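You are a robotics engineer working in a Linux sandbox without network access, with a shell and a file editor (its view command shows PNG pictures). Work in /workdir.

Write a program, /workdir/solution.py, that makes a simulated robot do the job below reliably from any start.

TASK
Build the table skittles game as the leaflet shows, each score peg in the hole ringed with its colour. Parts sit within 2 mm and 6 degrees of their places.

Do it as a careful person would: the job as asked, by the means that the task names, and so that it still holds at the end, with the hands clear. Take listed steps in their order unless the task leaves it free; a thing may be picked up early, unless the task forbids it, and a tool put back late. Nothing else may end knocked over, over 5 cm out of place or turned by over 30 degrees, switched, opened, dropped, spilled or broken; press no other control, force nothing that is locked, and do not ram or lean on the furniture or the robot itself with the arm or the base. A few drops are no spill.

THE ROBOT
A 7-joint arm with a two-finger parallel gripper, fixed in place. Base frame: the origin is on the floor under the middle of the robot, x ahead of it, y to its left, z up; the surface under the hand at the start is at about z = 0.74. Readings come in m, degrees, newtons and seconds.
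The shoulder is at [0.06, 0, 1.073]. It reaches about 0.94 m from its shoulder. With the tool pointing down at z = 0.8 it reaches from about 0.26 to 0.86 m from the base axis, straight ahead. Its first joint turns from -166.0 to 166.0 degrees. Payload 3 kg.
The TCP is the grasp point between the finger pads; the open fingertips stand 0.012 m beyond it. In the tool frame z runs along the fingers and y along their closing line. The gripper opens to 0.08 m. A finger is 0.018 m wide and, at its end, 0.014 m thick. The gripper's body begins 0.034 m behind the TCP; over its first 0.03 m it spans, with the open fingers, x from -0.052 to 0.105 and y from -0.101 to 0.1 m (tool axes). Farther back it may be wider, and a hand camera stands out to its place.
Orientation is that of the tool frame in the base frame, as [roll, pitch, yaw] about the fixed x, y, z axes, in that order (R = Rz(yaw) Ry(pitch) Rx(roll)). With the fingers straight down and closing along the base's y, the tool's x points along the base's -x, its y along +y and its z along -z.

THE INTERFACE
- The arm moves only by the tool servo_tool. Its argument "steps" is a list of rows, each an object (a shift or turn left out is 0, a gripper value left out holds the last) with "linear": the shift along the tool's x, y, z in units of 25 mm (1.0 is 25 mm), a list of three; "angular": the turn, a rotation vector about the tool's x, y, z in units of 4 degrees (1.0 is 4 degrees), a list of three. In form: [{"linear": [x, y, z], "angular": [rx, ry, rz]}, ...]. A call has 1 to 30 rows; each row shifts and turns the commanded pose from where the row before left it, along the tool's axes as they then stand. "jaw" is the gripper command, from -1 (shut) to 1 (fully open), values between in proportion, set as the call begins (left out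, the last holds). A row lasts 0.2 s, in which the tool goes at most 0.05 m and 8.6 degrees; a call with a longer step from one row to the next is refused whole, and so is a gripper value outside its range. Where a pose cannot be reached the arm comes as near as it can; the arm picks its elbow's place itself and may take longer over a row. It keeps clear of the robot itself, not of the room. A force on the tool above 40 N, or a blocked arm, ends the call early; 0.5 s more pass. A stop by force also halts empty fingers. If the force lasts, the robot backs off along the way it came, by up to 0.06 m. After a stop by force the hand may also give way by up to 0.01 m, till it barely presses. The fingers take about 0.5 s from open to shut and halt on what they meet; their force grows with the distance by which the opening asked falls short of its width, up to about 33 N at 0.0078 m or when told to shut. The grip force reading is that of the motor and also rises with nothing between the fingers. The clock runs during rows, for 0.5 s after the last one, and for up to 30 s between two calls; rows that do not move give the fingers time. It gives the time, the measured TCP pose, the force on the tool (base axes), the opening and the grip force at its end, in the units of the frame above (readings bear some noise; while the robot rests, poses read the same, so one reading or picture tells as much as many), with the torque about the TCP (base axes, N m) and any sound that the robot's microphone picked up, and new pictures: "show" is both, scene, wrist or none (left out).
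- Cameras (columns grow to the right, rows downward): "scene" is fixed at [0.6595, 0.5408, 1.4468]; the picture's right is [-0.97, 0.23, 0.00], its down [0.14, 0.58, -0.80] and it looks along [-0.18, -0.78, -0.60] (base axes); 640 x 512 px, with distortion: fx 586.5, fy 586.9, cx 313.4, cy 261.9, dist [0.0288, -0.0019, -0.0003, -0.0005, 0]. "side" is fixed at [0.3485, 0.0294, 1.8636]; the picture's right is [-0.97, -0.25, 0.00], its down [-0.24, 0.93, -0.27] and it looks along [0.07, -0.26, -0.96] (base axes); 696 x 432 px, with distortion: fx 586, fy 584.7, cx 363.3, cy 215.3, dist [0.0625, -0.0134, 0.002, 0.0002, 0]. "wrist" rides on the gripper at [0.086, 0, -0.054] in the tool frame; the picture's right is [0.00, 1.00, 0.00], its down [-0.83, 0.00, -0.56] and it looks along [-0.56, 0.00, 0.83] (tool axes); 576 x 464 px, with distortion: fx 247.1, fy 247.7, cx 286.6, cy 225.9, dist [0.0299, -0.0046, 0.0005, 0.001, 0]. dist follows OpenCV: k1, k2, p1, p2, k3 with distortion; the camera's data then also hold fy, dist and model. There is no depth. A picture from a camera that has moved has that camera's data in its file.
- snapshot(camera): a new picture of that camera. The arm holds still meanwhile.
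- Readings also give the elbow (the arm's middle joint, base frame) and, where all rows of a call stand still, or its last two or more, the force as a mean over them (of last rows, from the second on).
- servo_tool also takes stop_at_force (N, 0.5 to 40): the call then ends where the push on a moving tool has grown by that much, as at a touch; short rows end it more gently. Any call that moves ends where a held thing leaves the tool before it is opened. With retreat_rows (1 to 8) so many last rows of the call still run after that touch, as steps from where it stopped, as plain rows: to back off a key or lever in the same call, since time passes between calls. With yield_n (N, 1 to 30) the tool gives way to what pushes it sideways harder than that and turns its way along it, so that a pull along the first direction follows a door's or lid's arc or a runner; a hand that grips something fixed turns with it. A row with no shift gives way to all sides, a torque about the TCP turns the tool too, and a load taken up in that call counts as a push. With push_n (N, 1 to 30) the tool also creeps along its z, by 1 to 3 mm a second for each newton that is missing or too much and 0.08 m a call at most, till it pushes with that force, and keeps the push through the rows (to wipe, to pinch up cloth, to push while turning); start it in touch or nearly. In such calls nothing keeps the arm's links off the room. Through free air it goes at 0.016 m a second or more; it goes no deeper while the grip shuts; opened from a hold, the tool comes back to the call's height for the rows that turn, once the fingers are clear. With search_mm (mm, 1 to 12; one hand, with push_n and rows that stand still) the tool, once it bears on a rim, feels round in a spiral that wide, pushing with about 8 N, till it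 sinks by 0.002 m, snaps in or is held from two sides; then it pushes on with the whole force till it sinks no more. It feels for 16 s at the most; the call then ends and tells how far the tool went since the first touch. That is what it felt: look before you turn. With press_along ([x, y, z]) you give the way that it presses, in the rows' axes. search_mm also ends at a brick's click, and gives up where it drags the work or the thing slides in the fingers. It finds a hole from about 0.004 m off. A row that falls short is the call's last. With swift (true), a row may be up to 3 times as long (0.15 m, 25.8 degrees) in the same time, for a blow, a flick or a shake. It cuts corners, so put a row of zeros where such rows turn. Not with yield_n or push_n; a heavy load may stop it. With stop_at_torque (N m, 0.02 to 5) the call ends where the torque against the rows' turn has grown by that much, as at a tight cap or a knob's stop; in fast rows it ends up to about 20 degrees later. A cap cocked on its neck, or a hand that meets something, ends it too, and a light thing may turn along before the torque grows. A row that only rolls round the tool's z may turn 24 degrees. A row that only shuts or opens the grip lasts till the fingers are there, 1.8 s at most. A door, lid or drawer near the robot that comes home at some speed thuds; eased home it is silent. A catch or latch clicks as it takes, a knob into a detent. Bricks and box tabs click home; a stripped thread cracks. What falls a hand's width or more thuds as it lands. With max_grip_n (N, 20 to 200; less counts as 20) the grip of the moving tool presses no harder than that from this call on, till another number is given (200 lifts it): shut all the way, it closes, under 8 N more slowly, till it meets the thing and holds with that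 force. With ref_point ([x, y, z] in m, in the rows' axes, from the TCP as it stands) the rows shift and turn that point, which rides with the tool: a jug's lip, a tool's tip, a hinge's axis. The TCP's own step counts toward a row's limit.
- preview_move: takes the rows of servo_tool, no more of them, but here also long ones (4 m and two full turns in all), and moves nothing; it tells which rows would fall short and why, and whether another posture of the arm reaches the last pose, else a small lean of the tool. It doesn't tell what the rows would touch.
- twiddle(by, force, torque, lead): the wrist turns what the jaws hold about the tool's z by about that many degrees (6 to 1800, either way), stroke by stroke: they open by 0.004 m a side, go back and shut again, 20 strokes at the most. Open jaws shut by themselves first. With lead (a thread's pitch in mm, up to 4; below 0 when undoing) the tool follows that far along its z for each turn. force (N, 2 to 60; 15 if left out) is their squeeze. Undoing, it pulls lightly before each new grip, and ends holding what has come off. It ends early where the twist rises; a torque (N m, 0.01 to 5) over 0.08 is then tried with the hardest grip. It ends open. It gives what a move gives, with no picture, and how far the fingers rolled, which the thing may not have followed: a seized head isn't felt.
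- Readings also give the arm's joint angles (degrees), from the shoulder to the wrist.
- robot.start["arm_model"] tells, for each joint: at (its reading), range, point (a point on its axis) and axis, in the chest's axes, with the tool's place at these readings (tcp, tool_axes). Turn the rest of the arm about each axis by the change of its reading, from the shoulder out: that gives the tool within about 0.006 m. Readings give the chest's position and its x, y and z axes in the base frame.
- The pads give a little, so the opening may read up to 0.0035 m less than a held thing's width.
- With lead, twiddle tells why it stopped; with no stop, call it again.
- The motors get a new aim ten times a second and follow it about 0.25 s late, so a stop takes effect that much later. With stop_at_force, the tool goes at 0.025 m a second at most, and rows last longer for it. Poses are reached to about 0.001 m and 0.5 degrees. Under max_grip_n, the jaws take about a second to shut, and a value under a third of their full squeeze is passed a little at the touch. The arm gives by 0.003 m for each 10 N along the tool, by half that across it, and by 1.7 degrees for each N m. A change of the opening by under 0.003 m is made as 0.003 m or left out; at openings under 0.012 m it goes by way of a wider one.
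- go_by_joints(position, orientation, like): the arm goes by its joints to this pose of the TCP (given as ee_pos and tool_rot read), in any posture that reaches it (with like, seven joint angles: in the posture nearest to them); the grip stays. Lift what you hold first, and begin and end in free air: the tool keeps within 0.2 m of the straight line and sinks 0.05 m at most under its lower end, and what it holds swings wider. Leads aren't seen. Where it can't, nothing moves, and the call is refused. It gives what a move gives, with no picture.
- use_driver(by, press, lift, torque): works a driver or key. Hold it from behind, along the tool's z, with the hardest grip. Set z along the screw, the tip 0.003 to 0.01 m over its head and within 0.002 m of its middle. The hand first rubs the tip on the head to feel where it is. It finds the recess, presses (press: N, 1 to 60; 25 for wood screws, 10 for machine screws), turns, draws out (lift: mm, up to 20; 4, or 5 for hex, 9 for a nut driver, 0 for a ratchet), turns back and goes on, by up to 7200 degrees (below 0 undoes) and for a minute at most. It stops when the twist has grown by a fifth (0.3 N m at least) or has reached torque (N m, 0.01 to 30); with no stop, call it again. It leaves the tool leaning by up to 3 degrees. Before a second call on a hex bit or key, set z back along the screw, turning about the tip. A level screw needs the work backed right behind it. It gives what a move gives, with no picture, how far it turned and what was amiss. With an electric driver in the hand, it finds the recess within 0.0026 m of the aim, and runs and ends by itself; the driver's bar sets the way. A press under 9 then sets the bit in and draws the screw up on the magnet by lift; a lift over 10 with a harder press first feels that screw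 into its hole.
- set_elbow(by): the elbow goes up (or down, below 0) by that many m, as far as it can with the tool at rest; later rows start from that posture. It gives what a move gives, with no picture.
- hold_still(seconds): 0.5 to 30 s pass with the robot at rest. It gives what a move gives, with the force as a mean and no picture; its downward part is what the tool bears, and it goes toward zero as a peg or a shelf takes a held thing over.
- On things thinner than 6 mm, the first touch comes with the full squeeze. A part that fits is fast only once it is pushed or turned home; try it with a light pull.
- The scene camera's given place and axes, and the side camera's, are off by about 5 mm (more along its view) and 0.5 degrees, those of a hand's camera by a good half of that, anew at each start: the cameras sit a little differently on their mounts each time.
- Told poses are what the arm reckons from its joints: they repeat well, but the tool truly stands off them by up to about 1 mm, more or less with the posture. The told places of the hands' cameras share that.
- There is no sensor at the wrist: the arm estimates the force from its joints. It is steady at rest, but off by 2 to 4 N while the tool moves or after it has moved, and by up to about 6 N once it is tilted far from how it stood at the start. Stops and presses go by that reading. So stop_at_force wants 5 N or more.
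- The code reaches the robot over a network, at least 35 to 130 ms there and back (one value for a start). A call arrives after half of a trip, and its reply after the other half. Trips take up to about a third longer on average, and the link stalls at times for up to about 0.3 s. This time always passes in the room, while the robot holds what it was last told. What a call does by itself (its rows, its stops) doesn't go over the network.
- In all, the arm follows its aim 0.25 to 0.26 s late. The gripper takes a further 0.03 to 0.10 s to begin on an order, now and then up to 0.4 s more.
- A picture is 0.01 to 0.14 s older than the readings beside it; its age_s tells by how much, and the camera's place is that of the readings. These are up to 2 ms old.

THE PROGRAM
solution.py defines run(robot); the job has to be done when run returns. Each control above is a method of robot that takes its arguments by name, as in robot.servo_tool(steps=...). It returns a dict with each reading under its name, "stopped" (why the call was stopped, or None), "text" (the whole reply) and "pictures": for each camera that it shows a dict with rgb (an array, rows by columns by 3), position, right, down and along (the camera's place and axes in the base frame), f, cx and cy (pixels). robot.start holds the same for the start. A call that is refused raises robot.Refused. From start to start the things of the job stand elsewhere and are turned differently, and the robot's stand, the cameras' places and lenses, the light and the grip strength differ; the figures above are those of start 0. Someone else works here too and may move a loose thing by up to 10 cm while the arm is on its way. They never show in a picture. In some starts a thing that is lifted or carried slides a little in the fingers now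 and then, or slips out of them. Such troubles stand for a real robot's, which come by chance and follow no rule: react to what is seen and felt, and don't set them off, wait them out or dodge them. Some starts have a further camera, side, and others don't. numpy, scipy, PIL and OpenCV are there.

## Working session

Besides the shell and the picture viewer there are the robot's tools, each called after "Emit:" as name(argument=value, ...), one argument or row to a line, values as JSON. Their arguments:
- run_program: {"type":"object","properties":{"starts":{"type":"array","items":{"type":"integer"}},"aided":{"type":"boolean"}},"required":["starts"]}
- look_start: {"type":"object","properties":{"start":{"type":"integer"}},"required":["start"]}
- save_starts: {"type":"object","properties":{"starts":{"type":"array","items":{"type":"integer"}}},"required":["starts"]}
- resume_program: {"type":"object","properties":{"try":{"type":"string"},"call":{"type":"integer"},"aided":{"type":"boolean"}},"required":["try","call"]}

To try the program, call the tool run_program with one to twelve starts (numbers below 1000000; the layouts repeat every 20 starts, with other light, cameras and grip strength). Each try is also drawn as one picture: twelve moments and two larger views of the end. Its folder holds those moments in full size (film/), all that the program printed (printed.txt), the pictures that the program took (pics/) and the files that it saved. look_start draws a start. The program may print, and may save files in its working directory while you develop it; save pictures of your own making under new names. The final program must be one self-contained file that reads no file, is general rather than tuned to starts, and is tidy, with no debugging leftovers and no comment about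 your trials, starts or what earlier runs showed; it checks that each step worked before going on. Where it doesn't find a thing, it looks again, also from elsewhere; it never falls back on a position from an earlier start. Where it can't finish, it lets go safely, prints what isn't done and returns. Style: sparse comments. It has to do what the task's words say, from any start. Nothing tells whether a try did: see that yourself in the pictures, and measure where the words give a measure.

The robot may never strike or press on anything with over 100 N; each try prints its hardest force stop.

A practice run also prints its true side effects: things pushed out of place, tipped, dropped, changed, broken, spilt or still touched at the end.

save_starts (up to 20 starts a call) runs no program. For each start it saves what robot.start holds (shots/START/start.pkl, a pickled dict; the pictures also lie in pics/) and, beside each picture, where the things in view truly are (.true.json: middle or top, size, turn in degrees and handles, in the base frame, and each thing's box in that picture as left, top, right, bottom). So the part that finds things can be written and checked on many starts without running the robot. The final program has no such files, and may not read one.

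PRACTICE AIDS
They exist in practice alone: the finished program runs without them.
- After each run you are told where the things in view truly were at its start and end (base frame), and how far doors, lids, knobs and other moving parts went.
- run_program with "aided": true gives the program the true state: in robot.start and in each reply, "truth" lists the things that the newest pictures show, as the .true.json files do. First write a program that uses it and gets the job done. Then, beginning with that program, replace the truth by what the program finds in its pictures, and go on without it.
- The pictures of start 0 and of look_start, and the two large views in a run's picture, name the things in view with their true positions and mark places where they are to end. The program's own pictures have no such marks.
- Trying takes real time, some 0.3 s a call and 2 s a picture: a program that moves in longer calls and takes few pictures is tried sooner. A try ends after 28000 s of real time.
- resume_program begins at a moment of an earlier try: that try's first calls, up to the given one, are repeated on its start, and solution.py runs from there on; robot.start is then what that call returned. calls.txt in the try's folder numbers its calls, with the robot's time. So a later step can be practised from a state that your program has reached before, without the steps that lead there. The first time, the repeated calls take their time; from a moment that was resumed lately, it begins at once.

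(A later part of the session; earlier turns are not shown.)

View /workdir/v/end0.png

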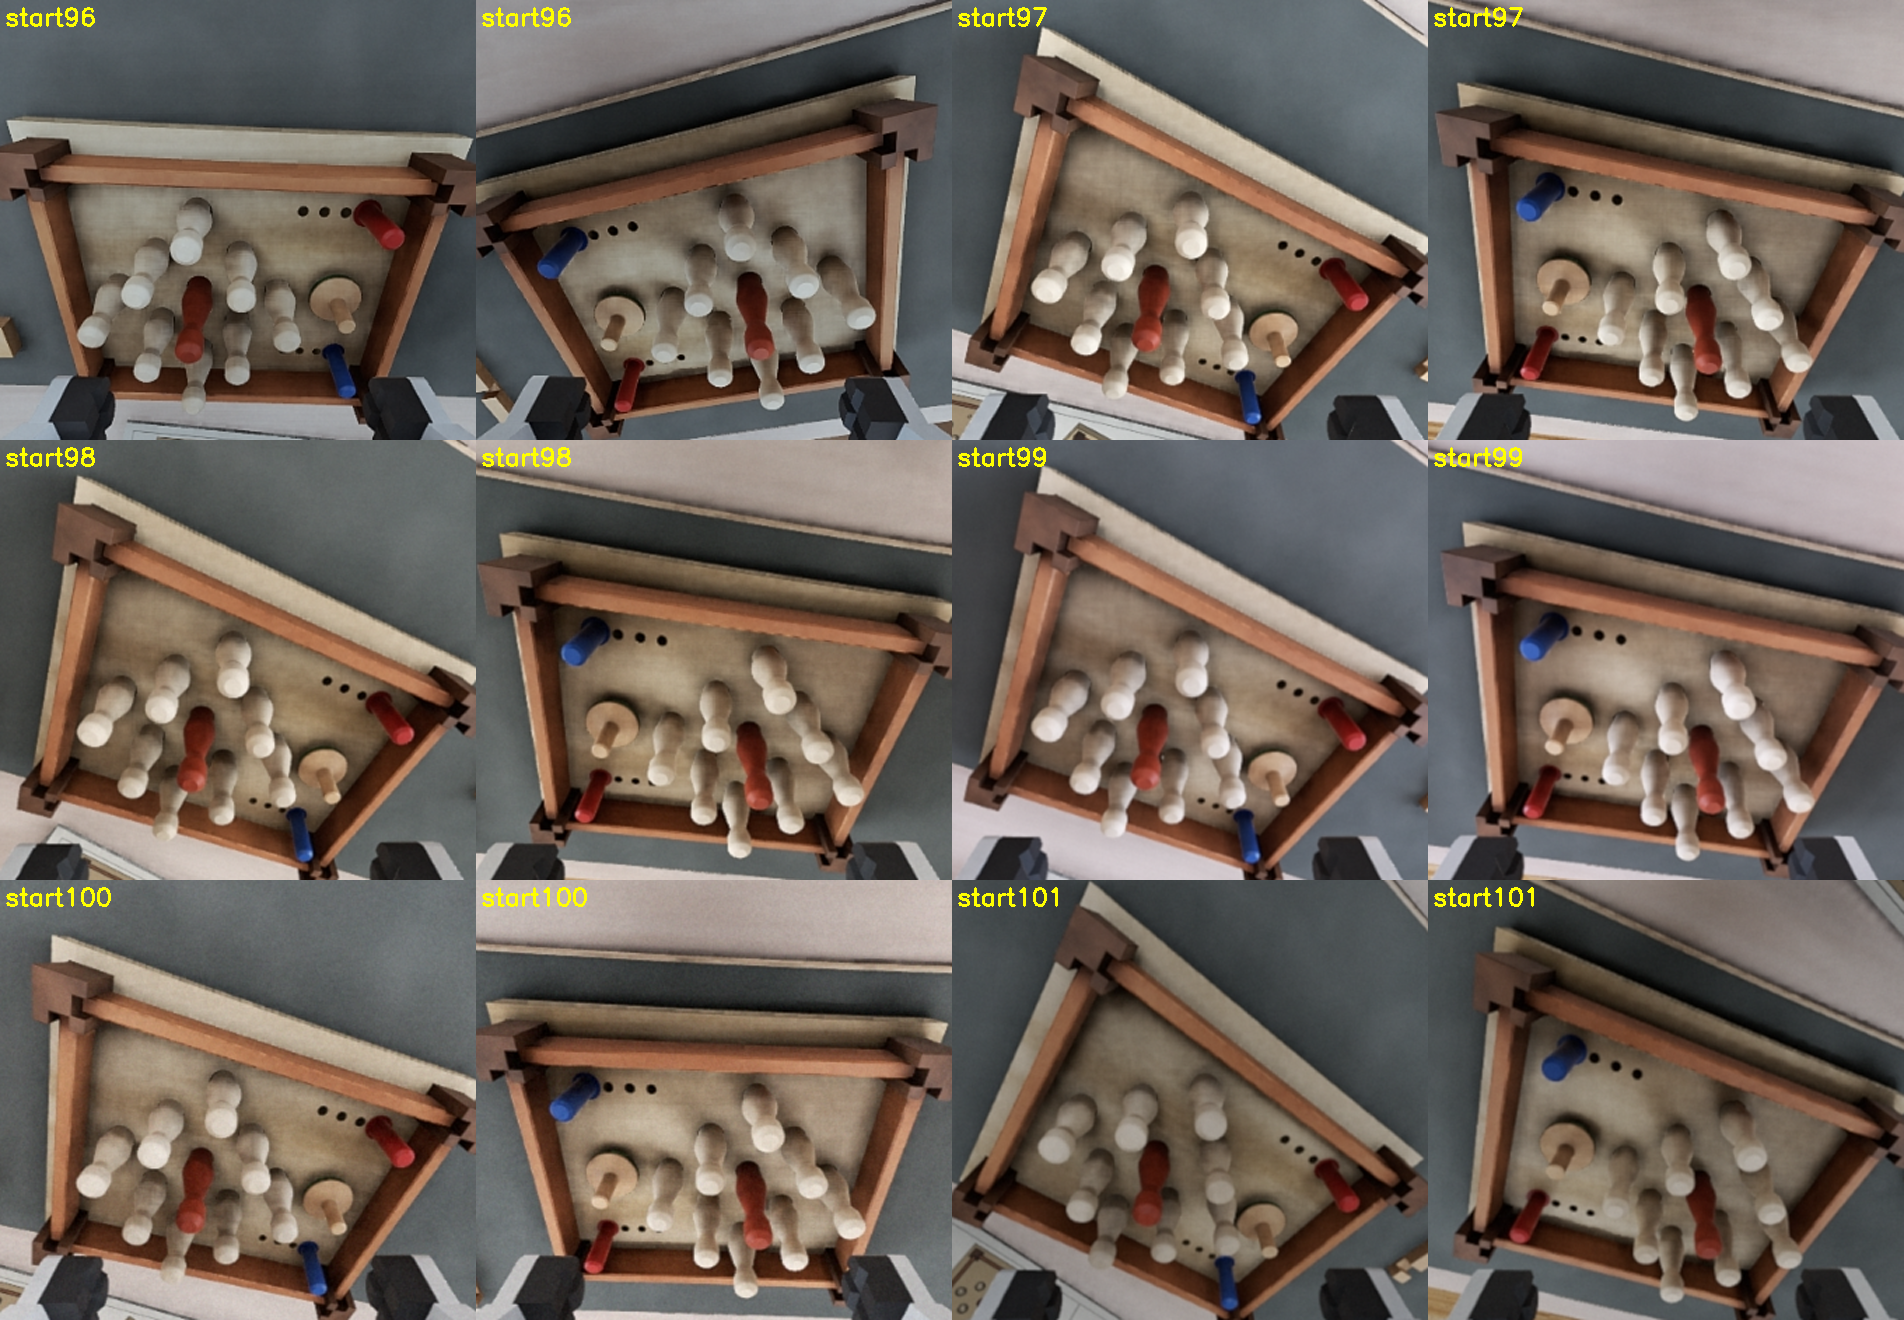

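View /workdir/v/end1.png

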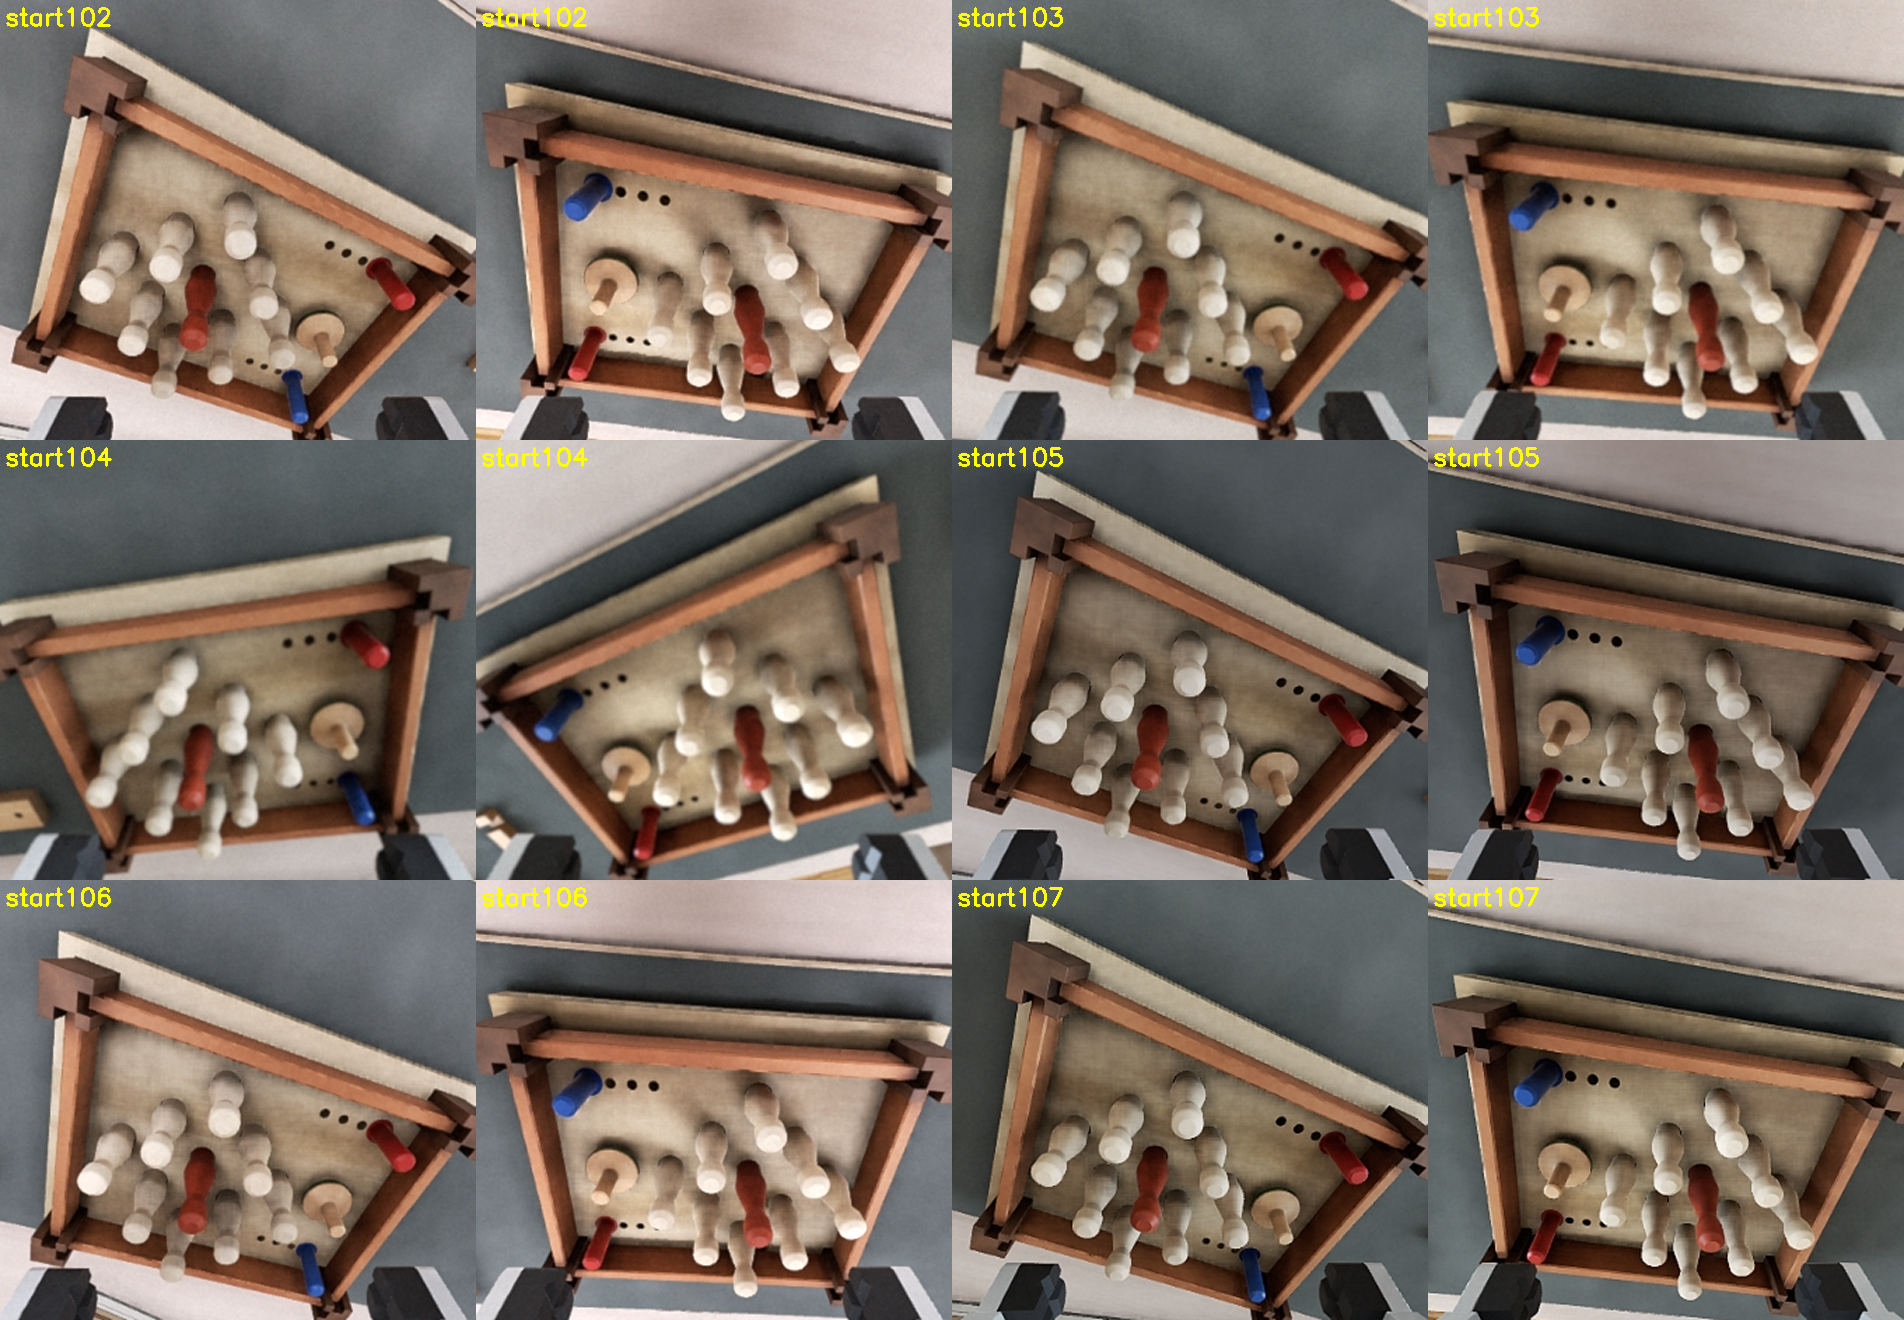

